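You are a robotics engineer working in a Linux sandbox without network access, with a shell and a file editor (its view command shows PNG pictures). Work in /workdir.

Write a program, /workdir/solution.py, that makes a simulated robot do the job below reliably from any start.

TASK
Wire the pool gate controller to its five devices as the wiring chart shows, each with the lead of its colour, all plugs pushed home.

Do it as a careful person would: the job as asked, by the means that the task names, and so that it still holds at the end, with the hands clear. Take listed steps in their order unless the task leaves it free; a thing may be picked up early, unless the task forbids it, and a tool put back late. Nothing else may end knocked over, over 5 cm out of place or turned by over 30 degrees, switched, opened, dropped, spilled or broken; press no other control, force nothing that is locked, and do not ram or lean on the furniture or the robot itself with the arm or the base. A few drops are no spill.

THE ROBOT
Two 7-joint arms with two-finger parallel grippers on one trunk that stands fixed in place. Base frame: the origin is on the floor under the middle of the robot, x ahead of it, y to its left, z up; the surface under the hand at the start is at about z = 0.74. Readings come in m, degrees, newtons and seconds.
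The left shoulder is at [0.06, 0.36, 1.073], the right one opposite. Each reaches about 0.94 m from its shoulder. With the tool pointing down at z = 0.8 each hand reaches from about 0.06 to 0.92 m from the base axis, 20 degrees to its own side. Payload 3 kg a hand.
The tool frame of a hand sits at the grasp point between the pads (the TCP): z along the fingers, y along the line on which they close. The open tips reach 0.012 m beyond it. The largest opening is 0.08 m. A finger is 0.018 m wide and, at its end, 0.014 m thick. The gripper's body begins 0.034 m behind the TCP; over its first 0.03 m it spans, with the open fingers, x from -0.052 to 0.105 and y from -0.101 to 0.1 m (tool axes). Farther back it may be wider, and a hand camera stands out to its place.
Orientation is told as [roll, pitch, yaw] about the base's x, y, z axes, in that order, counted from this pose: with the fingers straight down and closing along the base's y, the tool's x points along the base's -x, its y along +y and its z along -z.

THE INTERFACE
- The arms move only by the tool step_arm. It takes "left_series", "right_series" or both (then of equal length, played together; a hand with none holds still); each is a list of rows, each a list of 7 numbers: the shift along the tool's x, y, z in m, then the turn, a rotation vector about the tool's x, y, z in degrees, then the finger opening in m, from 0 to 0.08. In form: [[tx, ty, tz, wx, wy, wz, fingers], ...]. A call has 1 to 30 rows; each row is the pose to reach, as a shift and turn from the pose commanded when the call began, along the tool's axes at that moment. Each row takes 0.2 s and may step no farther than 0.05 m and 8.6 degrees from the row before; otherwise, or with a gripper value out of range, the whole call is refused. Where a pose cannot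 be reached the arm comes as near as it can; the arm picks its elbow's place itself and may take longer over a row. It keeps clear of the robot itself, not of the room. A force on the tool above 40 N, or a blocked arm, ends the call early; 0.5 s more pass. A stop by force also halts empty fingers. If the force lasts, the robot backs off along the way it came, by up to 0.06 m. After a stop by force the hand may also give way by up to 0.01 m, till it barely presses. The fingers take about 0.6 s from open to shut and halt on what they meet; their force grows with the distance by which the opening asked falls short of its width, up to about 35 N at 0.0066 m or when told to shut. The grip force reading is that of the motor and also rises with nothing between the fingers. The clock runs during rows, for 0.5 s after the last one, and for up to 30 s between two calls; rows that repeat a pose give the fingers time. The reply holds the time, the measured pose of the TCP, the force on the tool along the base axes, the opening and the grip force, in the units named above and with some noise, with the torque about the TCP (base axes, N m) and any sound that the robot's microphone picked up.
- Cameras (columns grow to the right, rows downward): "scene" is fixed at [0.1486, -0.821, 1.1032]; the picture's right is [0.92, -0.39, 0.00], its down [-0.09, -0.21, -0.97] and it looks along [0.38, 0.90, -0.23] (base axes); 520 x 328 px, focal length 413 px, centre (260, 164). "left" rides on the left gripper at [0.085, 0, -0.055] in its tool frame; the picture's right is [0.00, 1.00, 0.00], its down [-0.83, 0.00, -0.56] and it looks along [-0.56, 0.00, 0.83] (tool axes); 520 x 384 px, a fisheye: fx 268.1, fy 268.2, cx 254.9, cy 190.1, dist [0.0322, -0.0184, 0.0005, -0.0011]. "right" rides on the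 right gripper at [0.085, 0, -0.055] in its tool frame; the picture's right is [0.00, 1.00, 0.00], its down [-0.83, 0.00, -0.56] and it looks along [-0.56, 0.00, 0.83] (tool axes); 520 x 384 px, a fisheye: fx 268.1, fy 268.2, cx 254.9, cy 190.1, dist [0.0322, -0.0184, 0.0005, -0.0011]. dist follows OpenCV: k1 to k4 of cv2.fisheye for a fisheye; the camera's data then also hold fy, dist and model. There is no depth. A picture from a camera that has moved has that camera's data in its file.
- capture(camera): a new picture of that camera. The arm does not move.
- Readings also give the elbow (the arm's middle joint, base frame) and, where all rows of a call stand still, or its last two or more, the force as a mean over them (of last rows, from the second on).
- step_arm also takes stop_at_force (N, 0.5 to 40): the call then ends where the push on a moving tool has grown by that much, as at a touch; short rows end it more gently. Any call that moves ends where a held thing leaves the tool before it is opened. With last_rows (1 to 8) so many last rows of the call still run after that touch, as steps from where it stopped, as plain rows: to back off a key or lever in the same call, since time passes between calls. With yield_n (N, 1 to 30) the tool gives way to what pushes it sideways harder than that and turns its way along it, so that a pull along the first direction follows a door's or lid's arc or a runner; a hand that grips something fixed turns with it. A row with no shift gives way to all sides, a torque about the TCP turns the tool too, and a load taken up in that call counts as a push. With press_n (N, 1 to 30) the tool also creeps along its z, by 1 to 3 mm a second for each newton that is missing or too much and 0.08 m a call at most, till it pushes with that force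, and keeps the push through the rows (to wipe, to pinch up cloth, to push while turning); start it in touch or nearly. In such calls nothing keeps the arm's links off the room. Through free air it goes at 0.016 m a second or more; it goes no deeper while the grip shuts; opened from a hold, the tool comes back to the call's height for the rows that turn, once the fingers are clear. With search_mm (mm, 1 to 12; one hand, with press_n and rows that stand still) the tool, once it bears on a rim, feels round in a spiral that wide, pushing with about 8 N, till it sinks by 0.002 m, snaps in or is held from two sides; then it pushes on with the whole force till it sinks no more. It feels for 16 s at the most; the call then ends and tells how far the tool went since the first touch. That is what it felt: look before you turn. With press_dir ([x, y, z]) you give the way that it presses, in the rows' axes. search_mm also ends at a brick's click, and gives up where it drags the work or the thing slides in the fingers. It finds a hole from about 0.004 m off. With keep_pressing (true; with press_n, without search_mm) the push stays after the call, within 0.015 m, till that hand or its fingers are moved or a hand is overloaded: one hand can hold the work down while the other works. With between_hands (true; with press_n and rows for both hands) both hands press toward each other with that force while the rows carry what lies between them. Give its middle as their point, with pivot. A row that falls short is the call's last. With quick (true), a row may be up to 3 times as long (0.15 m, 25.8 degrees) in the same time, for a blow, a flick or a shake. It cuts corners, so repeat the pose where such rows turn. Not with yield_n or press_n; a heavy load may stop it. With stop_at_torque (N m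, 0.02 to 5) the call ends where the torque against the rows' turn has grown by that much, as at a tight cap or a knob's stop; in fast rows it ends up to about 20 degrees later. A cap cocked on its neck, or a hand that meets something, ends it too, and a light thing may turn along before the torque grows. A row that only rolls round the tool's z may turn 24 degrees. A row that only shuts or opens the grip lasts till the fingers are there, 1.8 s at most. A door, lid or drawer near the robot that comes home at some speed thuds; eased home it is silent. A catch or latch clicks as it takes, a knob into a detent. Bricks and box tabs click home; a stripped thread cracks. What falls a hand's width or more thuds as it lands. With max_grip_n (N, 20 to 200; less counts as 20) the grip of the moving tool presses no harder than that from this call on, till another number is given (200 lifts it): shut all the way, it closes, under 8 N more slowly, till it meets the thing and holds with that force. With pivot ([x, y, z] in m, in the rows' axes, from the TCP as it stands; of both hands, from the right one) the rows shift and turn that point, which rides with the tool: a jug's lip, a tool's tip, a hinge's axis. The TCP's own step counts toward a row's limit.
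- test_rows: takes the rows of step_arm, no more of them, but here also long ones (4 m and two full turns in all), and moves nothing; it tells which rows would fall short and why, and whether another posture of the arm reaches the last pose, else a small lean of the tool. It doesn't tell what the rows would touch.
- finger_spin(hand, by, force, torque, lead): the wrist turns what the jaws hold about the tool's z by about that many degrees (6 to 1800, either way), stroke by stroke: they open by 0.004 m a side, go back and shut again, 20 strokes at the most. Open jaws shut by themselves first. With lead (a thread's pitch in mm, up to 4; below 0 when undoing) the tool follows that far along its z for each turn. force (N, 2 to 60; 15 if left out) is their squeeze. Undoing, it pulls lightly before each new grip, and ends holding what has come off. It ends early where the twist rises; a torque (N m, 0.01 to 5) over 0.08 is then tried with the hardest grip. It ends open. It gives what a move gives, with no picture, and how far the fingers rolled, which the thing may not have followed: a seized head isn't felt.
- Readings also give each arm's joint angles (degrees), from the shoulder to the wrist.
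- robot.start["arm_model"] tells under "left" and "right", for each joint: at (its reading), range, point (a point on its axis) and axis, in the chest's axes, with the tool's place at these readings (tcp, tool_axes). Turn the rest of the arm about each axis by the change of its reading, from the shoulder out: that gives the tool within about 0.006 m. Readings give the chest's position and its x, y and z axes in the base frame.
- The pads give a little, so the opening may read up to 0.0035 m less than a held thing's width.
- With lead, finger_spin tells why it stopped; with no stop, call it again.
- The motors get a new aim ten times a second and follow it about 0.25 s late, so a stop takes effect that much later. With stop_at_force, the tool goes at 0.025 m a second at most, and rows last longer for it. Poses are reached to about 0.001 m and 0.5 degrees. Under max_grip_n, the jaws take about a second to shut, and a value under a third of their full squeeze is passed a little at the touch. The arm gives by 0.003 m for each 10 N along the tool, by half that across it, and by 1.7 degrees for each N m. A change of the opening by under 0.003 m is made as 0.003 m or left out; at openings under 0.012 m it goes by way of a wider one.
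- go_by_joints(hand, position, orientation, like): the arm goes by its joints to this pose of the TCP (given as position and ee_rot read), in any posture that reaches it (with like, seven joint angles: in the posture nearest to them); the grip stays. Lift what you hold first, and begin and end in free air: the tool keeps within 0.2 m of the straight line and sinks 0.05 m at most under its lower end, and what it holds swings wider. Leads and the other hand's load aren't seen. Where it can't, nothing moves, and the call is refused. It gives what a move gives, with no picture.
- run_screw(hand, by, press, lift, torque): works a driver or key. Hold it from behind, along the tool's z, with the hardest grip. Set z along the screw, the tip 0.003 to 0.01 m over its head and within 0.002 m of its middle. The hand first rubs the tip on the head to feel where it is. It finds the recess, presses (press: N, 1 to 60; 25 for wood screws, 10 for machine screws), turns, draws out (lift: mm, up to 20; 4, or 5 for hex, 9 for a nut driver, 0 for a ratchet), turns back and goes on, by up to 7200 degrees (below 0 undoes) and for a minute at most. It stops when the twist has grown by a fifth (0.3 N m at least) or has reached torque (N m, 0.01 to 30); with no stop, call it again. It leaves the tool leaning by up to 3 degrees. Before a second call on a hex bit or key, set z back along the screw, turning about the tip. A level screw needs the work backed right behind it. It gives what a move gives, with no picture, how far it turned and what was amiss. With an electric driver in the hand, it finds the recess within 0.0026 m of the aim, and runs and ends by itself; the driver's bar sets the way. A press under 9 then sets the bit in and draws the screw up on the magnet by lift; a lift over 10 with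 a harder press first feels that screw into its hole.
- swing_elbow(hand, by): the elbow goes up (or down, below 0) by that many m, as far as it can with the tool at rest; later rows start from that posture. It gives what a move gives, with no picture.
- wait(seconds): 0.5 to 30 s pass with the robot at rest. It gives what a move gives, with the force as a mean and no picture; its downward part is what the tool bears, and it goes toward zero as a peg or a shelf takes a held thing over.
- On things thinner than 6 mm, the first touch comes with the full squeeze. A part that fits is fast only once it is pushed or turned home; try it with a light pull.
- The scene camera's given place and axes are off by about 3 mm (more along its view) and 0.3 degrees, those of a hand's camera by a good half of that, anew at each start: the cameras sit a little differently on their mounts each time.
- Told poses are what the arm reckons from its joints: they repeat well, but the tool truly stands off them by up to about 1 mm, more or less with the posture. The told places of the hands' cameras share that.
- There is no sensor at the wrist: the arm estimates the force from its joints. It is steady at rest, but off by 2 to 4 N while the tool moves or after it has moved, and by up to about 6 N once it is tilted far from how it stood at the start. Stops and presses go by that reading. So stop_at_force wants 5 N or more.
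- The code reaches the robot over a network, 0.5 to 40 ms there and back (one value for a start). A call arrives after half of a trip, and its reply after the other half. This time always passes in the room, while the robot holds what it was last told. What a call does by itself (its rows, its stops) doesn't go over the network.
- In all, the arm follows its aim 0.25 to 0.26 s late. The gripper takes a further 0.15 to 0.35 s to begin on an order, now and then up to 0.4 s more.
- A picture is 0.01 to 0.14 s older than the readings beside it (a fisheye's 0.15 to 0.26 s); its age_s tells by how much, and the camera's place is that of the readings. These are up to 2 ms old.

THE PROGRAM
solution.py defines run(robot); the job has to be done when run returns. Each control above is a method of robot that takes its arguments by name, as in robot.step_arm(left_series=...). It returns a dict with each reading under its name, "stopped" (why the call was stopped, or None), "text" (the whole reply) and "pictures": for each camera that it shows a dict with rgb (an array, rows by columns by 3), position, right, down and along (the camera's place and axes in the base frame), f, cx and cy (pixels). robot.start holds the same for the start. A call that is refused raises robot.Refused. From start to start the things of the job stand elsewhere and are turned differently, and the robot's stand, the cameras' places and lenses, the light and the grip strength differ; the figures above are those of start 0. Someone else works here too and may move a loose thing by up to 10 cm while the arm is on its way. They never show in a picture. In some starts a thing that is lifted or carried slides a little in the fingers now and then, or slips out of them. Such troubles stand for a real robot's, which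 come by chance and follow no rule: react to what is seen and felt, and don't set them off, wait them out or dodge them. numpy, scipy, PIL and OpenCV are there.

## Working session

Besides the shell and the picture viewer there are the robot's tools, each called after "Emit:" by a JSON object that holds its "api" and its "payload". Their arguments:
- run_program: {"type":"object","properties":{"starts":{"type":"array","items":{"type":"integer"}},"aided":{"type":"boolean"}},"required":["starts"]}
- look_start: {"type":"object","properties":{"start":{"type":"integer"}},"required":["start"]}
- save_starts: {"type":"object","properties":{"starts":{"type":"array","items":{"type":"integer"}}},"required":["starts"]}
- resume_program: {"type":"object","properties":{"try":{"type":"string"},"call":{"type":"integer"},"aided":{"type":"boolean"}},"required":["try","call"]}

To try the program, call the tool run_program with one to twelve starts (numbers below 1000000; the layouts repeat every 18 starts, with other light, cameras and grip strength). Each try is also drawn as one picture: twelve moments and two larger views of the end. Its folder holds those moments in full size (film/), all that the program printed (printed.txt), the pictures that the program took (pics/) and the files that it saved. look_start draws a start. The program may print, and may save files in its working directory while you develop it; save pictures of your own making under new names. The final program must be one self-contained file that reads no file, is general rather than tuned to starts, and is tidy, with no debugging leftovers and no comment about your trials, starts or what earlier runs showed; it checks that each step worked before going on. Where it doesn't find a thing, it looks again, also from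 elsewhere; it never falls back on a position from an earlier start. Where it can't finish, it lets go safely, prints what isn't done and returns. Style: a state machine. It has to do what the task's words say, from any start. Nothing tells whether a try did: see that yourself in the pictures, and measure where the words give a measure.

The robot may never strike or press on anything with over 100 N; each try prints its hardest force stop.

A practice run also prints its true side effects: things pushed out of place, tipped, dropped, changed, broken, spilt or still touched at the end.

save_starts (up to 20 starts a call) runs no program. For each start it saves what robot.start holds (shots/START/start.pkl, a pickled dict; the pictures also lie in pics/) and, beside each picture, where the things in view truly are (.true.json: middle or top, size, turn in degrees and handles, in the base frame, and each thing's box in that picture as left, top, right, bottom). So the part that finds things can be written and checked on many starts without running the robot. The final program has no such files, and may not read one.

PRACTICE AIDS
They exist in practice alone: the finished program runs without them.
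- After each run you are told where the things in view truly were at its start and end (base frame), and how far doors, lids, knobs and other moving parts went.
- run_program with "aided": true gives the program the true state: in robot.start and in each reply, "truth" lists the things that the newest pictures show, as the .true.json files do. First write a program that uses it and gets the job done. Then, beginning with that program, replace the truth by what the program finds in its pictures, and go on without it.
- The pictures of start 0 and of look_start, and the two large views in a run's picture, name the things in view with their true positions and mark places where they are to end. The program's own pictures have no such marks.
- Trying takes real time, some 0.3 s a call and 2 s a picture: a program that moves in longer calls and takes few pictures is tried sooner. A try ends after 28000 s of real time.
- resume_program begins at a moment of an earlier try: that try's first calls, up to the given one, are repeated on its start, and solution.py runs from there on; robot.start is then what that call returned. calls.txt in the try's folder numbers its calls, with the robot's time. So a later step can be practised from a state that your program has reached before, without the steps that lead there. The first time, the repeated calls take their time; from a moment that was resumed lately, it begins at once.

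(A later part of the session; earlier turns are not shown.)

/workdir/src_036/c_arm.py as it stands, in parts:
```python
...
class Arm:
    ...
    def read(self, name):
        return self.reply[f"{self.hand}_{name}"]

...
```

```bash
cd /workdir; cat src/e_plan.py
```

```text
# --------------------------------------------------------- choosing a hold

WORK_LEAN = 35.0
WORK_FACING = camera_ahead(WORK_LEAN, 0)
GRIP_BACK = 0.008
SHORT_REACH = 0.085
LEAD_SPAN = 0.46
LAY_RISE = 0.035
HOVER = 0.07
CARRY_X, CARRY_HEIGHT = -0.115, 0.095
SURE_MERIT, LEAST_MERIT = 1.7, 1.3


def block(low, high):
    """Points that fill a box given in mm."""
    return grid_of(*(np.linspace(a, b, (b - a) // 13 + 2) for a, b in zip(low, high))).reshape(-1, 3) / 1000


# The hand in the tool's axes: body, motor, camera and wrist, and one finger from its pad outwards.
HAND_POINTS = np.vstack([block((-21, -101, -100), (21, 101, -34)), block((-52, -16, -85), (-21, 16, -46)),
                         block((21, -16, -85), (105, 16, -62)), block((78, -16, -85), (105, 16, -49))]
                        + [[radius * heading(yaw) - back * UP for yaw in range(0, 360, 15)]
                           for back, radius in ((0.11, 0.09), (0.15, 0.09), (0.2, 0.07), (0.26, 0.07))])
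FINGER_POINTS = np.array([[x, y * thickness, z] for x in (-9, 0, 9) for y in (0, 0.5, 1) for z, thickness in
                          ((12, 14), (4, 14), (-4, 15), (-12, 18), (-23, 23), (-34, 26))]) / 1000


@functools.lru_cache(maxsize=None)
def finger_points(opening):
    finger = FINGER_POINTS + [0.0, opening / 2, 0.0]
    return np.vstack([finger, finger * [1, -1, 1]])


def tcp_height(lean, gap):
    """Height of the TCP at which the fingertips are `gap` over the table."""
    return gap + 0.012 * np.cos(np.radians(lean)) + 0.009 * np.sin(np.radians(lean))


def carrying(y):
    """The hand's pose as it carries a plug along the panel."""
    return np.array([CARRY_X, y, CARRY_HEIGHT]), WORK_FACING


class Relief:
    """Heights of the fixed things and the seated plugs, widened by a margin."""

    PITCH = 0.002
    X, Y = np.arange(-0.1, 0.08, PITCH), np.arange(-0.46, 0.46, PITCH)

    def __init__(self, seated, margin=0.005):
        self.height = np.zeros((len(self.X), len(self.Y)))
        for low, high in fixed_boxes(seated):
            inside = np.outer((self.X > low[0] - margin) & (self.X < high[0] + margin),
                              (self.Y > low[1] - margin) & (self.Y < high[1] + margin))
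            self.height = np.maximum(self.height, inside * (high[2] + margin))

    def admits(self, place, facing, opening):
        """Whether the hand can come straight down to a pose."""
        points = np.vstack([HAND_POINTS, finger_points(opening)]) @ facing.T + place
        cells = np.round((points[:, :2] - [self.X[0], self.Y[0]]) / self.PITCH).astype(int)
        return (points[:, 2] > self.height[tuple(np.clip(cells, 0, np.subtract(self.height.shape, 1)).T)]).all()


class Hold:
    """A way to take a lead, `reach` behind the middle of a plug's body.

    The jaws come down turned by `skew` from the lead, which lines up with
    them as they shut; with a skew near 180 the plug points back under the hand.
    """

    def __init__(self, plug, point, along, reach, skew, lean, gap, opening, cost):
        self.plug, self.reach, self.lean, self.gap, self.opening, self.cost = plug, reach, lean, gap, opening, cost
        self.yaw, self.backwards = round(wrap(along + skew)), abs(skew) > 90
        self.place, self.facing = np.r_[point[:2], tcp_height(lean, gap)], camera_ahead(lean, self.yaw)
        self.on_body = reach < BODY_HALF[0]
        self.arm, self.to_socket = None, False

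    def onward(self):
        """Poses to which the arm has to get from this hold."""
        return [(self.place + HOVER * UP, self.facing)] + [carrying(self.place[1])] * self.to_socket

    def laying(self, place, yaw):
        """The hand's pose when the plug it holds lies at a place."""
        return (np.r_[(place - self.reach * heading(yaw))[:2], self.place[2]],
                camera_ahead(self.lean, yaw + 180 * self.backwards))


def opening_for(width, span, skew, play):
    """Opening that passes a thing lying askew between jaws which come down `span` along it."""
    slant = np.radians(min(abs(skew), abs(180 - abs(skew))))
    return round(width / np.cos(slant) + span * np.tan(slant) + 2 * play, 3)


def body_holds(plug, reaches, leans, ways):
    return [Hold(plug, plug.points([-reach, 0, 0]), plug.yaw, reach, way + skew, lean, gap,
                 opening_for(0.015, 0.024, skew, play), abs(skew) / 40 + way / 400 + abs(lean - WORK_LEAN) / 100
                 + 30 * gap + 30 * (0.0065 - play) + 15 * abs(reach - GRIP_BACK))
            for reach, lean, way, skew, gap, play in itertools.product(
                reaches, leans, ways, (0, -8, 8, -16, 16), (0.0015, 0.006), (0.0065, 0.0035))]


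def working_holds(plug):
    """Holds from which a plug can be pushed into its socket."""
    holds = body_holds(plug, [GRIP_BACK], [WORK_LEAN], [0])
    for hold in holds:
        hold.to_socket = True
    return holds


def moving_holds(plug):
    """Holds, on the body or the cable, by which a plug can be brought elsewhere."""
    holds = body_holds(plug, [GRIP_BACK, -0.004], [WORK_LEAN, 15.0], [0, 180])
    run = np.cumsum(np.linalg.norm(np.diff([plug.place, *plug.cable], axis=0)[:, :2], axis=1))
    for k in range(2, len(plug.cable) - 2, 2):
        along = bearing(plug.cable[k - 2] - plug.cable[k + 2])
        cost = 0.2 + 4 * run[k] + 0.8 * (run[k] > SHORT_REACH)
        holds += [Hold(plug, plug.cable[k], along, run[k], way + skew, lean, 0.0008,
                       opening_for(0.0045, 0.008, skew, 0.005), cost + abs(skew) / 150 + way / 300)
                  for lean, way, skew in itertools.product((WORK_LEAN, 42.0), (0, 180), (0, -20, 20, -40, 40, -55, 55))]
    return [hold for hold in holds if plug.seen or hold.reach >= SHORT_REACH]


def off_band(x):
    """Distance from the strip of the table on which a plug is easy to take."""
    return np.maximum(np.abs(x + 0.17) - 0.04, 0)


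class Scene:
    """The loose plugs that some pictures show, and the ways to take and lay them."""

    def __init__(self, pictures, seated, phantoms):
        self.plan, self.relief, self.plugs = Plan(pictures, seated), Relief(seated), []
        self.seated, self.doubtful = set(seated), []
        for colour, (port, device, _) in CHART.items():
            sockets = [name for name in (device, port) if name not in seated]
            plugs = self._loose_plugs(colour, len(sockets), phantoms)
            plugs.sort(key=lambda plug: -plug.place[1] * SOCKETS[device][0])
            if len(plugs) < len(sockets):
                sockets.sort(key=lambda name: sum(abs(SOCKETS[name][0] - plug.place[1]) for plug in plugs))
            for plug, socket in zip(plugs, sockets):
                self.adopt(plug, socket)
        self.any_cable = np.max(list(self.plan.cables.values()), axis=0)
        self.foreign = {colour: np.max([layer for other, layer in self.plan.cables.items() if other != colour], axis=0)
                        for colour in TINTS}
        self.crowding = {colour: cv2.GaussianBlur(layer, (0, 0), 0.012 / Plan.PITCH)
                         for colour, layer in self.foreign.items()}

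    def _loose_plugs(self, colour, count, phantoms):
        """The likeliest plugs of a colour; `phantoms` are those that a close look did not bear out."""
        def discount(plug):
            return 0.4 * sum(other.colour == colour and np.linalg.norm(other.place - plug.place) < 0.02
                             for other in phantoms)

        found = sorted(((merit - discount(plug), plug) for merit, plug in self.plan.find_plugs(colour, count)),
                       key=lambda pair: -pair[0])[:count]
        if sum(merit > SURE_MERIT for merit, _ in found) < count:
            self.doubtful.append(colour)
        plugs = [plug for merit, plug in found if merit > LEAST_MERIT]
        if len(plugs) < count:
            for stand_in in filter(None, [self.plan.find_exit(colour)] + [plug for _, plug in found[len(plugs):]]):
                stand_in.seen = False
                return plugs + [stand_in]
        return plugs

    def adopt(self, plug, socket):
        """Enter a plug as the one for a socket, in place of an earlier sighting."""
        plug.socket, plug.cable = socket, self.plan.trace_cable(plug)
        plug.covered = sum((cover_along(picture, plug) for picture in self.plan.witnesses(plug.place, 1)), 0 * STATIONS)
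        self.plugs = [plug] + [other for other in self.plugs
                               if other.colour != plug.colour or np.linalg.norm(other.place - plug.place) > 0.02]

    def _present(self, layer, place, yaw, along, across):
        """How surely, from 0 to 1, a layer shows something in a patch."""
        points = place + np.array([[x, y, 0.0] for x in along for y in across]) @ np.array(
            [heading(yaw), heading(yaw + 90), UP])
        return np.clip(2.5 * self.plan.read(layer, points).max() - 0.5, 0, 1)

    def clutter(self, hold):
        """Cost of what the fingers would land on or catch."""
        plug, half = hold.plug, hold.opening / 2
        present = functools.partial(self._present, place=hold.place, yaw=hold.yaw, along=(-0.003, 0.0015, 0.006))
        beneath = np.outer([-1, 1], half + np.linspace(0.0, 0.015, 6)).ravel()
        cables = max(present(self.foreign[plug.colour] if hold.on_body else self.any_cable, across=beneath),
                     present(self.foreign[plug.colour], across=np.linspace(-half, half, 9)))
        cost = cables * (0.25 if hold.gap > 0.005 else 2.0)
        if hold.on_body:
            cost += 0.6 * plug.covered.max() + 3.4 * plug.covered[np.abs(STATIONS + hold.reach) < 0.013].max()
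        else:
            cost += 3 * (1 - min(present(layers[plug.colour], across=[-0.002, 0.0, 0.002])
                                 for layers in (self.plan.cables, self.plan.grounded)))
        fingers = np.vstack([finger_points(hold.opening), finger_points(0.0)]) @ hold.facing.T + hold.place
        for other in self.plugs:
            if other.seen and np.linalg.norm(other.place - hold.place) < 0.09 and not (other is plug and hold.on_body):
                own = (fingers - other.place) @ other.axes
                if min(box_distance(own, -BODY_HALF, BODY_HALF).min(),
                       box_distance(own, [-0.027, -0.004, -0.01], [0.026, 0.004, 0.004]).min()) < 0.0025:
                    cost += 4.0
        return cost

    def best_hold(self, holds, arms, extra=lambda hold: 0.0):
        """The cheapest of the holds that one of the arms can take, or None."""
        holds, best = sorted(holds, key=lambda hold: hold.cost), None
        for hold in holds:
            if best and hold.cost >= best.cost:
                break
            if not self.relief.admits(hold.place, hold.facing, hold.opening):
                continue
            hold.cost += self.clutter(hold) + extra(hold)
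            if hold.reach >= SHORT_REACH:
                hold.cost += 3 * np.clip(1 - self.draw_end(hold)[1] / 0.04, 0, 1)
            if not best or hold.cost < best.cost:
                hold.arm = able_arm(arms, hold.place, hold.facing, hold.onward())
                best = hold if hold.arm else best
        return best

    def anchors(self, plug):
        """The place at which a plug's lead is plugged in already, if there is one."""
        return [socket_place(name) for name in self.seated if SOCKETS[name][1] == plug.colour]

    def other_end(self, plug):
        """Where the other end of a plug's lead is, as far as is known."""
        loose = [other.place for other in self.plugs if other.colour == plug.colour and other.socket != plug.socket]
        return [*self.anchors(plug), *loose, plug.place - 0.3 * heading(plug.yaw)][0]

    def slack_to(self, plug, places, reach):
        """Cable to spare if the lead is held at these places, `reach` behind a plug."""
        return LEAD_SPAN - reach - sum(np.linalg.norm(places - anchor, axis=-1) for anchor in self.anchors(plug))

    def draw_end(self, hold):
        """Where to pull a cable that is held far from its plug, and how much that frees the plug."""
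        start = hold.plug.place
        ends = grid_of(np.arange(-0.215, -0.1, 0.02), hold.place[1] + np.arange(-0.18, 0.19, 0.02),
                       hold.place[2] + LAY_RISE).reshape(-1, 3)
        pulled = np.maximum(np.linalg.norm(ends - start, axis=1) - hold.reach, 0)
        landings = start + (ends - start) * (pulled / (pulled + hold.reach))[:, None]
        crowding = self.plan.read(self.crowding[hold.plug.colour], [start, *landings])
        gains = (off_band(start[0]) - off_band(landings[:, 0]) + 0.12 * (crowding[0] - crowding[1:])
                 + 0.7 * np.minimum(pulled, 0.06 if hold.plug.seen else 0.2)
                 - 0.12 * np.linalg.norm(ends - hold.place, axis=1)
                 + np.minimum(self.slack_to(hold.plug, ends, hold.reach), 0) * 3)
        return ends[np.argmax(gains)], gains.max()

    def _spots(self, hold, urge):
        """Places and yaws at which the held plug might be laid, the cheapest first, with their costs."""
        plug, hand, far_end = hold.plug, hold.arm.place, self.other_end(hold.plug)
        others = np.reshape([other.place for other in self.plugs if other.socket != plug.socket], (-1, 3))
        pivot = plug.cable[:50][-1] if len(plug.cable) > 20 else far_end
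        spots = []
        for x, y, yaw in itertools.product(np.arange(-0.11, -0.225, -0.015), np.arange(-0.48, 0.49, 0.02),
                                           range(-100, 101, 20)):
            place = np.array([x, y, BODY_HALF[2]])
            rear, held = place - (hold.reach + 0.04) * heading(yaw), place - hold.reach * heading(yaw)
            travel = np.linalg.norm(held - hand)
            if travel > 0.24 or rear[0] < -0.245 or self.slack_to(plug, rear, hold.reach + 0.02) < 0:
                continue
            trail = np.linspace(rear, pivot, 12)
            crowding = (3 * np.clip(1 - np.linalg.norm(others - place, axis=1) / 0.06, 0, 1).sum()
                        + 0.5 * np.clip(1 - np.linalg.norm(others[:, None] - trail, axis=2).min(1) / 0.03, 0, 1).sum()
                        + self._present(self.foreign[plug.colour], place, yaw,
                                        np.arange(-0.025, 0.026, 0.005), [-0.01, -0.005, 0, 0.005, 0.01]))
            strain = (0.35 * sum((wrap(yaw - bearing(rear - end)) / 90) ** 2 for end in (pivot, far_end))
                      + 3 * abs(np.linalg.norm(held - pivot) - np.linalg.norm(hand - pivot)))
            spots.append((crowding + strain + 4 * travel + 3 * max(0.0, -0.19 - rear[0])
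                          + urge * abs(y - SOCKETS[plug.socket][0]), place, yaw))
        return sorted(spots, key=lambda spot: spot[0])

    def lay_route(self, hold, arms, urge):
        """Poses that take the held plug to a free spot where one of the arms can take it.

        `urge` is the cost of each metre between that spot and the plug's socket.
        Failing such a spot they bring it nearer to its socket; failing that too, None.
        """
        plug, arm, crowded = hold.plug, hold.arm, Relief(SOCKETS, 0.012)
        out = np.r_[min(arm.place[0], -0.11), arm.place[1:]], arm.facing
        spares, joints = [], np.array(arm.read("joint angles"))
        for cost, place, yaw in self._spots(hold, urge):
            end = hold.laying(place, yaw)
            route = [out, (end[0] + LAY_RISE * UP, end[1]), end]
            spin = turn_between(out[1], end[1])
            if (np.linalg.norm(spin) > 110 or not self.relief.admits(*end, hold.opening) or not all(
                    self.relief.admits(out[0] + share * (route[1][0] - out[0]), turn_by(share * spin) @ out[1], 0.015)
                    for share in (0.25, 0.5, 0.75))):
                continue
            ready = working_holds(Plug(plug.colour, place, turn("z", yaw)))[0]
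            if (crowded.admits(ready.place, ready.facing, ready.opening)
                    and able_arm(arms, ready.place, ready.facing, ready.onward())
                    and arm.reaches(*end) and arm.follow(route, joints) is not None):
                return route
            spares.append((cost + 10 * abs(place[1] - SOCKETS[plug.socket][0]) + abs(yaw) / 100, route))
        return next((route for _, route in sorted(spares, key=lambda spare: spare[0])
                     if arm.reaches(*route[-1]) and arm.follow(route, joints) is not None), None)


def able_arm(arms, place, facing, onward=()):
    """The arm that reaches a pose and can go on from it; the one on that side if both do."""
    return next((arm for arm in sorted(arms, key=lambda arm: -arm.side * place[1])
                 if arm.reaches(place, facing, onward)), None)


def is_free(plug, relief, arms=None):
    """Whether the fixed things leave room for a working hold on a plug, by one of `arms` if given."""
    return any(relief.admits(hold.place, hold.facing, hold.opening)
               and (arms is None or able_arm(arms, hold.place, hold.facing, hold.onward()))
               for hold in working_holds(plug)[::4])
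```

```bash
cd /workdir; cat src/f_job.py
```

```text
# ----------------------------------------------------------------- the job

AHEAD = np.array([1.0, 0.0, 0.0])
PARK = 0.35
FREE_HEIGHT = 0.19
GAPS = {"left": 0.152, "right": -0.152}
RAKE_LEAN = 42.0
# Turns of the plug, and heights, at which one hand offers it to the other.
MEETINGS = ((70, 0.19), (60, 0.225))
MOST_ACTIONS = 80

# Device ends go before their controller ends, and inner leads before those that will lie over them.
ORDER = ("exit button", "gate strike", "STRIKE", "network box", "NETWORK",
         "EXIT", "card reader", "READER", "power supply", "POWER")

# Upward tilts of the plug, and forces in newtons, with which it is pressed home.
EASINGS = ((0.0, 22), (0.0, 25), (-2.0, 24), (2.5, 24), (-3.0, 27))
ENTERED = 0.0033
# The hand's lean makes up for a plug that has swivelled in the jaws, as far as the housings leave room.
LEAN_RANGE = (29.0, 50.0)


def require(done, what):
    if not done:
        raise Trouble(what)


def tip_length(colour):
    return TIPS[CHART[colour][2]][2]


def apart(*colours):
    """Whether two leads belong to stretches of the panel that do not overlap."""
    one, other = sorted(sorted(SOCKETS[name][0] for name in CHART[colour][:2]) for colour in colours)
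    return one[1] < other[0]


def seated_plug(name, out=0.0):
    """The plug as it stands in a socket, or `out` short of home."""
    return Plug(SOCKETS[name][1], socket_place(name) - (BODY_HALF[0] + out) * AHEAD, np.eye(3))


def working_place(plug, rise=0.009):
    return plug.points([-GRIP_BACK, 0.0, rise])


def plug_in_jaws(colour):
    """A plug in the tool's axes, as a working hold has it."""
    return Plug(colour, -working_place(Plug(colour, np.zeros(3), np.eye(3))) @ WORK_FACING, WORK_FACING.T)


class Job:
    """The state machine.  Each state does one step, checks it and returns the next state."""

    def __init__(self, robot):
        self.robot = robot
        self.arms = {hand: Arm(robot, hand) for hand in HANDS}
        self.arm = self.arms["left"]
        # For each socket with a plug in it, whether the plug is home; and the gap seen when it had snapped in.
        self.seated, self.home_gaps = {}, {}
        self.tries, self.failed, self.phantoms = collections.Counter(), [], []
        self.servers, self.pictures, self.scene = {}, [], None
        self.hold, self.purpose, self.socket, self.held = None, None, None, None
        self.actions = self.blanks = self.close_looks = self.pushes = self.turns = 0

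    def run(self):
        state = self.locate
        while state:
            try:
                state = self.step(state)
            except (Trouble, self.robot.Refused) as trouble:
                print(f"{state.__name__}: {trouble}")
                state = self.finish if state == self.recover or not self.servers else self.recover

    def step(self, state):
        return state()

    def other(self):
        return self.arms["right" if self.arm.hand == "left" else "left"]

    def undone(self):
        return [name for name in SOCKETS if not self.seated.get(name)]

    def is_home(self, name, gap):
        """Whether a gap is that of a plug which is home, within what the camera can tell."""
        return gap < self.home_gaps.get(name, 0.0002) + 0.00065 + 0.0002 * min(self.tries["reseat", name], 3)

    # -- looking

    def locate(self):
        """Find the panel, then measure it and the cameras' mounts from close by."""
        for x, y, lean in ((0.42, 0.26, 8), (0.38, 0.18, 14), (0.42, 0.34, 2)):
            for arm in self.arms.values():
                arm.glide((np.array([x, y * arm.side, 1.07]), camera_behind(lean, 0)))
            panel, score = find_panel([arm.look() for arm in self.arms.values()])
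            if score > 0.4:
                break
        require(score > 0.4, "the pictures do not show the panel")
        for arm in self.arms.values():
            arm.settle(arm.mount, panel)
            arm.swing(*outlook(PARK * arm.side))
        views = []
        for further in (0.0, 0.03):
            for arm in self.arms.values():
                for eye, facing in (([-0.19, 0.05, 0.22], camera_behind(0, 0)),
                                    ([-0.14, 0.17, 0.25], camera_ahead(34, 70 * arm.side)),
                                    ([-0.19, 0.30, 0.22], camera_behind(0, 0))):
                    arm.swing(*camera_at((np.array(eye) + [0.0, further, 0.0]) * [1, arm.side, 1], facing))
                    views.append(arm.look())
                arm.swing(*outlook(PARK * arm.side))
            panel, mounts, sightings = calibrate(views, panel, 0.0003)
            if sightings >= 14:
                break
        require(sightings >= 8, "the pictures do not show the sockets")
        for arm in self.arms.values():
            arm.settle(mounts[arm.hand], panel)
        for name in SOCKETS:
            self.servers[name] = [arm for arm in self.arms.values() if all(
                arm.reaches(working_place(seated_plug(name, out)), WORK_FACING) for out in (-0.01, 0.06))]
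        return self.survey

    def survey(self):
        """Look over the table; where a plug is not seen or cannot be taken, look again from elsewhere."""
        if self.actions > MOST_ACTIONS or self.blanks > 3:
            return self.finish
        if any("pop" in arm.heard for arm in self.arms.values()) or not self.undone():
            return self.inspect
        self.pictures = self.look_from(self.other(), [PARK]) + self.look_from(self.arm, [0.0, PARK])
        self.scene = Scene(self.pictures, self.seated, self.phantoms)
        if self.scene.doubtful or self.blanks:
            for arm in self.arms.values():
                self.pictures += self.look_from(arm, [y - 0.03 * self.blanks for y in (0.12, 0.26, 0.48)], 0.22)
            self.scene = Scene(self.pictures, self.seated, self.phantoms)
        self.close_looks = 0
        return self.choose

    def look_from(self, arm, places, height=0.27):
        pictures = []
        self.rise(arm)
        for y in places:
            arm.swing(*outlook(y * arm.side, height))
            pictures.append(Picture(arm.look()))
        if places[-1] != PARK:
            arm.swing(*outlook(PARK * arm.side))
        return pictures

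    def gap_at(self, name):
        """Look down on a socket: how far its plug is from home, or None if it has none."""
        self.arm = able_arm(self.servers[name], working_place(seated_plug(name)), WORK_FACING) or self.servers[name][0]
        readings = []
        for aside in (0.0, 0.025, -0.025):
            self.approach(working_place(seated_plug(name, 0.055)) + [0.0, aside, 0.04], WORK_FACING, 0.05)
            picture = Picture(self.arm.look())
            plug, support = fit_plug([picture], seated_plug(name, 0.002), np.array([5, 1, 0.1, 0.1, 0.3, 2]),
                                     (0.008, 0.003, 0.001))
            if colour_share(picture, plug) > 0.4:
                readings.append((support, -plug.points(BODY_HALF * AHEAD)[0]))
                if support > 0.5:
                    break
        return max(readings)[1] if readings else None

    def inspect(self):
        """See that every plug which was pushed home still is; if one is missing, look at the other sockets too."""
        for name in sorted(SOCKETS if self.blanks else self.seated, key=lambda name: -SOCKETS[name][0]):
            gap = self.gap_at(name)
            if gap is None:
                self.seated.pop(name, None)
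            else:
                self.seated[name] = self.seated.get(name) and self.is_home(name, gap)
        for arm in self.arms.values():
            arm.heard.clear()
        return self.survey if self.undone() else self.finish

    # -- choosing

    def choose(self):
        """First bring out the plugs that lie too near the panel, then plug in the easiest."""
        self.actions += 1
        scene, options = self.scene, []
        stuck = [plug for plug in scene.plugs if plug.seen and not is_free(
            plug, scene.relief, self.servers[plug.socket] if self.tries["move", plug.socket] < 3 else None)]
        for plug in scene.plugs:
            wait = 0.0 if plug in stuck else self.order_cost(plug) + 6.0 * bool(stuck) + 6.0 * (not plug.seen)
            hold = plug.seen and self.best_hold(scene, plug, "plug in", self.servers[plug.socket])
            if hold:
                options.append((wait + hold.cost + 3.0 * self.bars(plug), "plug in", hold))
            if not hold or hold.cost > 1.0 or not is_free(plug, Relief(SOCKETS), self.servers[plug.socket]):
                hold = self.best_hold(scene, plug, "move", self.arms.values())
                if hold:
                    options.append((wait + hold.cost + 1.2 * (not stuck) + 2 * (plug.place[0] + 0.25), "move", hold))
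        options = [(cost + 0.6 * self.tries[purpose, hold.plug.socket], purpose, hold) for cost, purpose, hold in options]
        for hand, y in GAPS.items():
            if any(plug.place[1] * y > 0 for plug in stuck) and all(
                    abs(SOCKETS[name][0] - y) > 0.115 for name in self.seated):
                in_mouth = any(np.linalg.norm(plug.place - [-0.01, y, 0.0]) < 0.04 for plug in scene.plugs)
                options.append((2.4 + 0.8 * self.tries["rake", hand] + 1.5 * in_mouth, "rake", hand))
        options += [(2.0 * self.tries["reseat", name], "reseat", name) for name in self.undone() if name in self.seated]
        self.blanks = 0 if options else self.blanks + 1
        if not options:
            self.phantoms.clear()
            return self.inspect if self.blanks == 2 else self.survey
        _, self.purpose, choice = min(options, key=lambda option: option[0])
        if self.purpose == "rake":
            self.arm = self.arms[choice]
            return self.rake
        self.socket = choice if self.purpose == "reseat" else choice.plug.socket
        self.tries[self.purpose, self.socket] += 1
        self.pushes = self.turns = 0
        if self.purpose == "reseat":
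            return self.reseat
        self.hold, self.arm = choice, choice.arm
        return self.take

    def order_cost(self, plug):
        """Cost of taking a plug before its turn."""
        before = [SOCKETS[name][1] for name in ORDER[:ORDER.index(plug.socket)] if name not in self.seated]
        return (0.1 * len(before) + 2.5 * (plug.colour in before)
                + 2.5 * any(apart(plug.colour, colour) for colour in before))

    def bars(self, plug):
        """Whether a plug, once in its socket, would keep the hand from another."""
        after = Relief([*self.seated, plug.socket])
        return any(is_free(other, self.scene.relief) and not is_free(other, after) for other in self.scene.plugs
                   if other is not plug and other.seen)

    def best_hold(self, scene, plug, purpose, arms, near=None):
        def failed_before(hold):
            return sum((np.linalg.norm(hold.place - other.place) < 0.015) * (hold.plug.colour == other.plug.colour)
                       * (0.5 + 0.7 * (abs(wrap(hold.yaw - other.yaw)) < 12 and hold.gap == other.gap))
                       for other in self.failed)

        holds = working_holds(plug) if purpose == "plug in" else moving_holds(plug)
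        if near:
            holds = [hold for hold in holds
                     if np.linalg.norm(hold.place - near.place) < 0.04 and abs(wrap(hold.yaw - near.yaw)) < 45]
        return scene.best_hold(holds, arms, failed_before)

    # -- moving about

    def rise(self, arm):
        """Bring a hand up over the housings and away from the board."""
        if arm.place[2] < FREE_HEIGHT - 0.06:
            top = np.r_[min(arm.place[0], -0.09), arm.place[1], FREE_HEIGHT]
            arm.glide((np.r_[arm.place[:2], max(arm.place[2], 0.09)], arm.facing), (top, arm.facing),
                      stride=0.025, opening=0.06)

    def make_room(self, *poses):
        """Park the other hand clear of the poses that this one is to take."""
        other = self.other()
        furthest = max(other.side * (place - back * facing[:, 2])[1] for place, facing in poses for back in (0.0, 0.25))
        place, facing = outlook(other.side * max(PARK, furthest + 0.28))
        if other.side * (place - other.place)[1] > 0.01 or other.place[2] < place[2] - 0.02:
            self.rise(other)
            other.swing(place, facing)

    def approach(self, place, facing, opening, joints=None, **options):
        """Come to a pose, from above unless the hand already faces that way at that height."""
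        arm = self.arm
        self.make_room((place, facing))
        if np.linalg.norm(turn_between(arm.facing, facing)) > 5 or abs(arm.place[2] - place[2]) > 0.01:
            self.rise(arm)
            joints = arm.posture(place, facing) if joints is None else joints
            for x, z in ((min(place[0], -0.09), FREE_HEIGHT), (-0.12, FREE_HEIGHT), (min(place[0], -0.12), 0.14)):
                over = np.array([x, place[1], z]), facing
                if arm.follow([over], joints) is not None:
                    break
            require(arm.swing(*over, arm.follow([over], joints)), "no way over the place")
        require(arm.glide((place, facing), opening=opening, **options), "no way down to the place")

    def tow(self, *poses):
        """Move with a lead in the jaws.  After each snag it may be pulled a little harder."""
        done = self.arm.tow(poses, min(7 + 4 * self.tries["snag", self.socket], 19))
        self.tries["snag", self.socket] += not done
        return done

    # -- freeing plugs

    def rake(self):
        """Reach behind the leads in a gap between the housings and draw them out."""
        arm, facing = self.arm, camera_ahead(RAKE_LEAN, 0)
        depth = min(0.085 + 0.035 * self.tries["rake", arm.hand], 0.19)
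        self.tries["rake", arm.hand] += 1
        inside = np.array([-0.001, GAPS[arm.hand], tcp_height(RAKE_LEAN, 0.001)])
        mouth = inside + 0.003 * UP
        self.approach(mouth - 0.1 * facing[:, 2], facing, 0.0)
        require(arm.glide((mouth - 0.025 * facing[:, 2], facing), hold=2), "no way into the gap")
        arm.glide((mouth, facing), (inside, facing), stride=0.005, stop_at_force=8)
        arm.glide((np.r_[-0.02, inside[1], arm.place[2]], facing), (inside - depth * AHEAD, facing), stride=0.015)
        arm.shift([0.004, 0.0, 0.03])
        return self.survey

    def take(self):
        """Look at the plug from close above and settle on a hold."""
        arm, planned, plug = self.arm, self.hold, self.hold.plug
        self.failed.append(planned)
        self.make_room((planned.place, planned.facing), (socket_place(self.socket), WORK_FACING))
        self.approach(planned.place + HOVER * UP, planned.facing, 0.06,
                      arm.posture(planned.place, planned.facing, planned.onward()), stop_at_force=14)
        close = Picture(arm.look())
        self.pictures.append(close)
        self.close_looks += 1
        self.scene = Scene(self.pictures, self.seated, self.phantoms)
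        if planned.reach < SHORT_REACH:
            fitted, support = fit_plug([close], plug, np.array([4, 4, 0.3, 0.5, 0.5, 8]), (0.008, 0.003, 0.001))
            if support + colour_share(close, fitted) > 0.8:
                plug = fitted
            else:
                self.phantoms.append(plug)
                require(not planned.on_body, "the plug is not where it seemed to be")
        self.failed.pop()
        self.scene.adopt(plug, self.socket)
        self.hold = self.best_hold(self.scene, plug, self.purpose, [arm], planned)
        if not self.hold:
            self.failed.append(planned)
        elif self.hold.cost < planned.cost + 1.2 or self.close_looks > 1:
            return self.grasp
        return self.survey if self.close_looks > 1 else self.choose

    def grasp(self):
        """Close the jaws on the plug or on its cable."""
        arm, hold = self.arm, self.hold
        self.failed.append(hold)
        require(arm.glide((hold.place + HOVER * UP, hold.facing), (hold.place + 0.02 * UP, hold.facing),
                          opening=hold.opening, hold=2), "no way down to the plug")
        arm.glide(*[(hold.place + over * UP, hold.facing) for over in (0.003, 0.001, 0.0)],
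                  stride=0.005, stop_at_force=9)
        require(arm.place[2] < hold.place[2] + 0.004, "a finger came down on something")
        width = arm.grip(0.0)
        require(width > (0.008 if hold.on_body else 0.001), "the jaws closed on nothing")
        require(width < (0.017 if hold.on_body else 0.0055), "the jaws closed on more than the lead")
        self.failed.pop()
        if self.purpose == "plug in" and abs(width - 0.0142) < 0.0015:
            return self.carry
        require(self.tow((arm.place + LAY_RISE * UP, arm.facing)), "the lead did not come up")
        return self.lay if hold.reach < SHORT_REACH else self.draw

    def draw(self):
        """Pull a cable, held far from its plug, so that the plug comes away from the panel."""
        arm, (end, _) = self.arm, self.scene.draw_end(self.hold)
        self.make_room((end, arm.facing))
        self.tow((np.r_[min(arm.place[0], -0.1), arm.place[1:]], arm.facing), (end, arm.facing))
        return self.put_down

    def lay(self):
        """Bring the held plug to a free spot on the table: the more often it has been moved, the nearer its socket."""
        urge = 1.0 + 3.0 * max(self.tries["move", self.socket] - 1, 0)
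        route = self.scene.lay_route(self.hold, self.servers[self.socket], urge)
        require(route, "no free spot for the plug")
        self.make_room(*route)
        require(self.tow(*route[:-1]), "the lead did not come along")
        return self.put_down

    def put_down(self):
        arm = self.arm
        arm.glide((np.r_[arm.place[:2], self.hold.place[2] + 0.002], arm.facing), stride=0.005, stop_at_force=8)
        arm.grip(0.026 if self.hold.on_body else 0.016)
        arm.shift(0.05 * UP, stride=0.02)
        return self.survey

    # -- plugging in

    def carry(self):
        """Lift the plug and turn it to the panel."""
        arm, hold = self.arm, self.hold
        lying = Plug(hold.plug.colour, np.r_[(hold.place + GRIP_BACK * heading(hold.yaw))[:2], BODY_HALF[2]],
                     turn("z", hold.yaw))
        self.note_held(lying)
        out_from_under = hold.place - 0.045 * heading(hold.yaw) + 0.002 * UP, hold.facing
        if hold.plug.covered[STATIONS > 0].max() > 0.3 and self.scene.relief.admits(*out_from_under, 0.015):
            self.tow(out_from_under)
        x, y, _ = arm.place
        require(self.tow((np.array([x, y, CARRY_HEIGHT]), hold.facing),
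                         (np.array([min(x, CARRY_X), y, CARRY_HEIGHT]), hold.facing),
                         carrying(np.clip(SOCKETS[self.socket][0], y - 0.08, y + 0.08))), "the plug did not come along")
        return self.stretch

    def stretch(self):
        """Draw the lead's loose end out from among the other leads and up to its port."""
        arm, colour = self.arm, self.held.colour
        port, y = CHART[colour][0], SOCKETS[self.socket][0]
        side = np.sign(y - PORTS[port])
        beyond = any((PORTS[port] - plug.place[1]) * side > 0.03 for plug in self.scene.plugs if plug.socket == port)
        if beyond and any(apart(colour, SOCKETS[name][1]) for name in self.seated):
            ends = [np.array([x, PORTS[port] + side * far, 0.21])
                    for far in (0.54, 0.5, 0.46, 0.42, 0.37) for x in (-0.22, -0.17, CARRY_X)]
            end = next((end for end in ends if arm.reaches(end, WORK_FACING)), arm.place)
            arm.tow([carrying(y), (end, WORK_FACING)], 7)
        require(self.tow(carrying(y)), "the plug did not come along")
        return self.aim

    def tool_pose(self, out):
        """Pose of the hand that has the held plug's body `out` from the face, in line with its socket."""
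        facing = self.held.axes.T
        return seated_plug(self.socket, out).place - facing @ self.held.place, facing

    def in_hand(self):
        """The held plug, where the hand now has it."""
        return Plug(self.held.colour, self.arm.place + self.arm.facing @ self.held.place,
                    self.arm.facing @ self.held.axes)

    def note_held(self, plug):
        arm = self.arm
        self.held = Plug(plug.colour, (plug.place - arm.place) @ arm.facing, arm.facing.T @ plug.axes)

    def aim(self):
        """See how the plug sits in the jaws."""
        arm, colour = self.arm, self.held.colour
        require(self.tow(self.tool_pose(tip_length(colour) + 0.02)), "no way to the socket")
        picture = Picture(arm.look())
        require(arm.read("grip_width") > 0.008, "the plug has slipped out")
        guess = self.in_hand()
        plug = sight_held(picture, guess)
        if plug is None or cover_along(picture, plug)[STATIONS > 0.004].mean() > 0.1:
            return self.withdraw
        if CHART[colour][2] == "flat" and not tip_is_level(picture, plug):
            self.note_held(plug.pitched(guess.pitch - plug.pitch))
            return self.turn_over
        # Height and pitch are the least sure measures from above: at first, only what exceeds their scatter counts.
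        if not self.pushes:
            plug = plug.pitched(-np.clip(plug.pitch - guess.pitch, -4, 1.5))
            plug.place[2] -= np.clip(plug.place[2] - guess.place[2], -0.003, 0.0007)
        self.note_held(plug)
        lean = np.degrees(np.arccos(-self.held.axes[2, 2]))
        excess = lean - np.clip(lean, *LEAN_RANGE)
        self.held = self.held.pitched(excess, BODY_HALF[0] + tip_length(colour))
        return self.push if abs(excess) < 12 else self.withdraw

    def tip_is_in(self, depth):
        """Whether the hand stands as if the held tip were that deep in its socket."""
        beyond, *aside = self.arm.place - self.tool_pose(tip_length(self.held.colour) - depth)[0]
        return beyond > 0 and np.hypot(*aside) < 0.0065

    def push(self):
        """Bring the tip into the socket under a light push; feel for the hole if it meets the rim."""
        arm, length = self.arm, tip_length(self.held.colour)
        self.pushes += 1
        arm.heard.discard("snap")
        arm.glide(self.tool_pose(length + 0.012), self.tool_pose(length + 0.002), stride=0.005, stop_at_force=10)
        arm.press(AHEAD, 12, hold=9)
        if not self.tip_is_in(ENTERED):
            arm.press(AHEAD, 12, search_mm=6)
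        return self.ease if self.tip_is_in(0.001) or "snap" in arm.heard else self.back_off

    def ease(self):
        """Press the plug until it snaps home, rocking it a little and giving way to side forces."""
        arm, give = self.arm, np.zeros(3)
        tip = self.held.points([BODY_HALF[0] + 0.005, 0.0, 0.0])
        for tilt, force in EASINGS:
            facing = turn("y", -tilt) @ self.held.axes.T
            arm.press(AHEAD, force, (arm.place + (arm.facing - facing) @ tip + give, facing))
            if "snap" in arm.heard:
                arm.press(AHEAD, 24)
                return self.release
            give = np.clip((arm.force() - 2 * UP) * [0.0, 0.00012, 0.00012], -0.0015, 0.0015)
        # A plug that had only crept out goes home without a snap; at every other try it is drawn out altogether.
        stays = self.tip_is_in(ENTERED) if self.pushes else self.tries["reseat", self.socket] % 2
        return self.release if stays else self.back_off

    def back_off(self):
        """Draw the tip away from the face, to aim again or to take the plug afresh."""
        arm = self.arm
        arm.shift(-0.025 * AHEAD, stride=0.005)
        arm.heard.discard("snap")
        if arm.read("grip_width") < 0.008:
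            return self.release
        return self.aim if self.pushes < 2 else self.withdraw

    def release(self):
        """Let go, and see that the plug stays home."""
        arm, name = self.arm, self.socket
        arm.grip(0.026)
        arm.glide((arm.place + [-0.012, 0.0, 0.03], arm.facing),
                  (working_place(seated_plug(name, 0.055)) + 0.04 * UP, WORK_FACING), stride=0.02)
        gap = self.gap_at(name)
        if gap is not None:
            if "snap" in arm.heard and gap < 0.0018:
                self.home_gaps[name] = gap
            self.seated[name] = ("snap" in arm.heard or self.purpose == "reseat") and self.is_home(name, gap)
        return self.survey

    def reseat(self):
        """Take a plug that stands in its socket, to press it again."""
        name = self.socket
        gap = self.gap_at(name)
        if gap is None:
            del self.seated[name]
            return self.survey
        arm, plug = self.arm, seated_plug(name, gap)
        arm.glide((working_place(plug) + [-0.012, 0.0, 0.03], WORK_FACING), opening=0.035, hold=2)
        arm.glide((working_place(plug), WORK_FACING), stride=0.005, stop_at_force=9)
        require(arm.place[2] < working_place(plug)[2] + 0.005, "a finger came down on something")
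        require(arm.grip(0.0) > 0.008, "the jaws closed on nothing")
        del self.seated[name]
        self.note_held(plug)
        plug.socket, plug.cable = name, []
        self.hold = working_holds(plug)[0]
        self.hold.arm = arm
        arm.heard.discard("snap")
        return self.ease

    def withdraw(self):
        """Back away from the socket, to lay the plug down and take it afresh."""
        arm = self.arm
        self.tow((np.r_[-0.08, arm.place[1:]], arm.facing), (np.array([CARRY_X, arm.place[1], 0.06]), WORK_FACING))
        return self.lay

    def meeting(self):
        """Poses in which this hand can offer the held tip and the other take it, with the other's joint angles."""
        arm, helper = self.arm, self.other()
        tip = self.held.points([BODY_HALF[0] + tip_length(self.held.colour) + 0.001, 0.0, 0.0])
        places = sorted(np.arange(-0.24, 0.25, 0.06), key=lambda y: abs(y - arm.place[1] / 3))
        for y, (yaw, z) in itertools.product(places, [(-yaw * arm.side, z) for yaw, z in MEETINGS]):
            offer = np.array([-0.19, y, z]), camera_ahead(WORK_LEAN, yaw)
            take = offer[0] + offer[1] @ tip, camera_ahead(89, yaw + 180)
            ready = take[0] + 0.07 * heading(yaw), take[1]
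            if (self.scene.slack_to(self.held, offer[0] - 0.04 * heading(yaw), 0.04) > 0
                    and self.scene.relief.admits(*ready, 0.06) and arm.reaches(*offer, [carrying(y)])):
                joints = helper.posture(*ready, [take, (take[0], take[1] @ turn("z", 90 * helper.side))])
                if joints is not None:
                    return offer, ready, take, joints
        return None

    def turn_over(self):
        """A flat tip stands on edge: the other hand takes it and gives it a quarter turn between the open jaws."""
        arm, helper, meeting = self.arm, self.other(), self.meeting()
        self.turns += 1
        if meeting is None or self.turns > 2:
            return self.withdraw
        offer, ready, take, joints = meeting
        self.make_room(offer)
        way = [carrying(arm.place[1]), carrying(offer[0][1])]
        require(self.tow(*way, offer), "the plug did not come along")
        require(helper.swing(*ready, joints) and helper.glide(opening=0.034, hold=2)
                and helper.glide(take, stride=0.015), "no way to the plug's tip")
        if 0.005 < helper.grip(0.0) < 0.011:
            arm.grip(0.036)
            helper.glide((take[0], take[1] @ turn("z", 90 * helper.side)))
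            arm.grip(0.0)
            self.held = plug_in_jaws(self.held.colour)
        helper.grip(0.034)
        helper.glide((ready[0], helper.facing), stride=0.02)
        helper.swing(*outlook(PARK * helper.side))
        self.make_room(*way)
        require(arm.read("grip_width") > 0.008 and self.tow(*way[::-1]), "the plug did not come along")
        return self.aim

    # -- ending

    def recover(self):
        """Set down whatever is held, let go and start again from a survey."""
        arm, helper = self.arm, self.other()
        self.actions += 1
        if helper.opening == 0:
            helper.grip(0.034)
        if arm.opening == 0 and arm.read("grip_width") > 0.001 and arm.place[2] > 0.03:
            arm.tow([(np.r_[min(arm.place[0], -0.125), arm.place[1:]], arm.facing)], 10)
            arm.glide((np.r_[arm.place[:2], 0.024], arm.facing), stride=0.005, stop_at_force=8)
        arm.grip(max(arm.opening, min(0.08, arm.read("grip_width") + 0.012)))
        arm.shift(0.04 * UP, stride=0.02)
        return self.survey

    def finish(self):
        """Take the hands clear and say how far the job got."""
        for arm in self.arms.values() if self.servers else ():
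            self.rise(arm)
            arm.swing(*outlook(PARK * arm.side))
        undone = [f"{SOCKETS[name][1]} lead at {name}" for name in self.undone()]
        print("Not plugged in: " + ", ".join(undone) if undone else "All ten plugs are home.")


def run(robot):
    Job(robot).run()
```

```bash
cd /workdir; cat st.py | head -40; for r in runs/036_*; do echo "== $r"; cat $r/printed.txt | tail -12; done; ls runs/036_start99 | head; cat dev.py | head -70
```

```text
import sys,re
L=open(f'runs/{sys.argv[1]}/story.txt').read().split('\n'); out=[]
for l in L:
    if not l.strip(): continue
    n,_,r=l.partition(' '); r=r.strip()
    if r.startswith('#'):
        r=re.sub(r' (l35|g1|g2|o28|o23|reach8)(?= )','',r).replace('plug in','IN'); out.append(n+r)
    elif not out: out.append(l)
    elif r.startswith('took'): w=float(r.split()[-1])*1000; out[-1]+='' if 13.5<w<15 or 1.5<w<3.5 else f' w{w:.0f}'
    elif r.startswith('gap'): out[-1]+=' g'+r.split()[-1]
    elif r.startswith('release') : out[-1]+=' ='+r.split()[-1]
    elif r.startswith('reseat') : out[-1]+=' R'
    elif r.startswith('aim'): out[-1]+=f" |{n}"+(re.sub(r"\s+"," ",r).replace("[ ","[").replace(" push","").replace("aim","") if ("None" in r or "push" not in r or max(abs(float(x)) for x in re.findall(r"-?[\d.]+",r))>5) else "")
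    elif r.startswith('push'): out[-1]+=' |'+re.sub(r'\s+',' ',r).replace('[ ','[').replace('push ','P')
    else: out[-1]+=f' |{n} '+re.sub(r'\s+',' ',r)
a,b=(int(x) for x in sys.argv[2:4]) if len(sys.argv)>3 else (0,99)
out=[re.sub(r' \|P\[[^]]*\] ?S? ?\|\d+ ease 2 S',' S',x) for x in out]; out=[re.sub(r' y(-?\d+) hy\1 ',r' y\1 ',x).replace(' release','').replace('power supply','psu').replace('card reader','card').replace('network box','net').replace('gate strike','gate').replace('exit button','exit').replace('grasp a finger came down on something','finger').replace('the plug ','') for x in out]; out=[re.sub(r' (red|blue|green|orange|yellow)->',r' \1>',x) for x in out]
print('\n'.join(x[:420] for x in out[a:b]))
== runs/036_start70
grasp: the jaws closed on more than the lead
grasp: the jaws closed on nothing
carry: the plug did not come along
All ten plugs are home.
actions 24 calls 668 clock 1138.6
== runs/036_start72
grasp: the jaws closed on nothing
All ten plugs are home.
actions 25 calls 738 clock 1238.7
== runs/036_start73
All ten plugs are home.
actions 20 calls 801 clock 1269.7
== runs/036_start76
grasp: the jaws closed on nothing
All ten plugs are home.
actions 18 calls 683 clock 1112.4
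== runs/036_start78
All ten plugs are home.
actions 17 calls 684 clock 1170.9
== runs/036_start79
All ten plugs are home.
actions 15 calls 556 clock 961.6
== runs/036_start80
grasp: a finger came down on something
grasp: a finger came down on something
grasp: the jaws closed on nothing
All ten plugs are home.
actions 23 calls 723 clock 1223.6
== runs/036_start82
grasp: the jaws closed on more than the lead
All ten plugs are home.
actions 17 calls 646 clock 1100.4
== runs/036_start86
All ten plugs are home.
actions 21 calls 748 clock 1252.5
== runs/036_start87
stretch: the plug did not come along
All ten plugs are home.
actions 18 calls 639 clock 1048.6
== runs/036_start90
All ten plugs are home.
actions 20 calls 674 clock 1154.0
== runs/036_start99
lay: the lead did not come along
lay: the lead did not come along
grasp: the jaws closed on nothing
lay: the lead did not come along
carry: the plug did not come along
grasp: the jaws closed on nothing
grasp: the jaws closed on nothing
All ten plugs are home.
actions 39 calls 1091 clock 1720.6
004.pkl
006.pkl
015.pkl
018.pkl
021.pkl
025.pkl
028.pkl
031.pkl
035.pkl
038.pkl


# ---- development harness
import pickle, time as _time
class Spy:
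    def __init__(s, robot):
        s.r = robot; s.start = robot.start; s.Refused = robot.Refused; s.n = 0; s.log = open('log.txt', 'w'); s.tag = ''; s.last = {k: v for k, v in s.start.items() if k != 'pictures'}
    def cal(s, h):
        a = s.__dict__.get('arms', {}).get(h)
        return dict(cal=(a.mount, (*a.frame.origin, a.frame.yaw))) if a else {}
    def __getattr__(s, name):
        f = getattr(s.r, name)
        def g(**kw):
            t = _time.time()
            try: r = f(**kw)
            except s.Refused as e:
                print(s.n, name, 'REFUSED', e, file=s.log, flush=True); raise
            s.n += 1
            h = kw.get('hand') or kw.get('camera') or ('left' if 'left_series' in kw else 'right' if 'right_series' in kw else None)
            if name == 'capture':
                pickle.dump(dict(pic=dict(r['pictures'][h]), hand=h, tag=s.tag, **s.cal(h), read=s.last, truth=r.get('truth')), open(f'{s.n:03d}.pkl', 'wb'))
                print(s.n, name, h, f'{_time.time()-t:.1f}s', file=s.log, flush=True)
            elif h and name != 'test_rows':
                extra = [l for l in r['text'].split('\n') if not l.startswith(('left', 'right', 'clock', 'chest'))]
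                print(s.n, f"t={r['clock']:.0f}", name[:4], h, r[h+'_position'], r[h+'_ee_rot'], 'F', r[h+'_force'], 'w', r[h+'_grip_width'], np.round(r[h+'_joint angles']).astype(int).tolist(), r['stopped'] or '', extra or '', f'{_time.time()-t:.1f}s', file=s.log, flush=True)
            if name not in ('capture', 'test_rows'): s.last = {k: v for k, v in r.items() if k != 'pictures'}
            return r
        return g
COL=dict(green=(0,160,0),red=(0,0,255),yellow=(0,220,230),orange=(0,130,255),blue=(255,60,0))
def draw_plan(pl,plugs,sc=1.5,extra=()):
    im=np.full(pl.cables['red'].shape+(3,),255.); im[pl.X>0]=200
    for c in TINTS: a=pl.cables[c][...,None]; im=im*(1-a)+a*np.array(COL[c])
    im=cv2.resize(im[::-1,::-1].astype(np.uint8),None,fx=sc,fy=sc,interpolation=cv2.INTER_CUBIC)
    px=lambda p:(np.c_[(pl.Y[-1]-p[:,1])/pl.PITCH+.5,(pl.X[-1]-p[:,0])/pl.PITCH+.5]*sc-.5).round().astype(np.int32)
    for p in plugs:
        cv2.polylines(im,[px(p.points(np.array([[.013,.0075,0],[.026,0,0],[.013,-.0075,0],[-.013,-.0075,0],[-.013,.0075,0]])))],True,(0,0,0),1)
        if p.cable is not None: cv2.polylines(im,[px(p.cable)],False,(0,0,0),1)
    for e in extra: cv2.polylines(im,[px(np.array(e))],False,(255,0,255),1)
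    return im
```

```bash
cd /workdir; cat src/[a-f]_*.py > /tmp/final.py; awk 'length>120{print FILENAME": "FNR": "length}' src/*.py; python -m pyflakes /tmp/final.py 2>&1 | head; python - <<'E'
import re,ast
s=open('/tmp/final.py').read()
t=ast.parse(s)
names=set()
for n in ast.walk(t):
    if isinstance(n,(ast.FunctionDef,ast.ClassDef)): names.add(n.name)
    if isinstance(n,ast.Name) and isinstance(n.ctx,ast.Store): names.add(n.id)
    if isinstance(n,ast.Attribute) and isinstance(n.ctx,ast.Store): names.add(n.attr)
    if isinstance(n,ast.arg): names.add(n.arg)
for n in sorted(names):
    if len(re.findall(r'\b'+re.escape(n)+r'\b',s))<2: print('once',n)
# attribute stored but never loaded
st={n.attr for n in ast.walk(t) if isinstance(n,ast.Attribute) and isinstance(n.ctx,ast.Store)}
ld={n.attr for n in ast.walk(t) if isinstance(n,ast.Attribute) and isinstance(n.ctx,ast.Load)}
print(st-ld)
for f in ast.walk(t):
    if isinstance(f,ast.FunctionDef):
        a={x.arg for x in f.args.args}|{n.id for n in ast.walk(f) if isinstance(n,ast.Name) and isinstance(n.ctx,ast.Store)}
        l={n.id for n in ast.walk(f) if isinstance(n,ast.Name) and isinstance(n.ctx,ast.Load)}
        if a-l-{'_','self'}: print(f.name,a-l)
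E
```

```text
src/d_sight.py: 265: 121
src/f_job.py: 193: 122
python3.13: No module named pyflakes
set()
```

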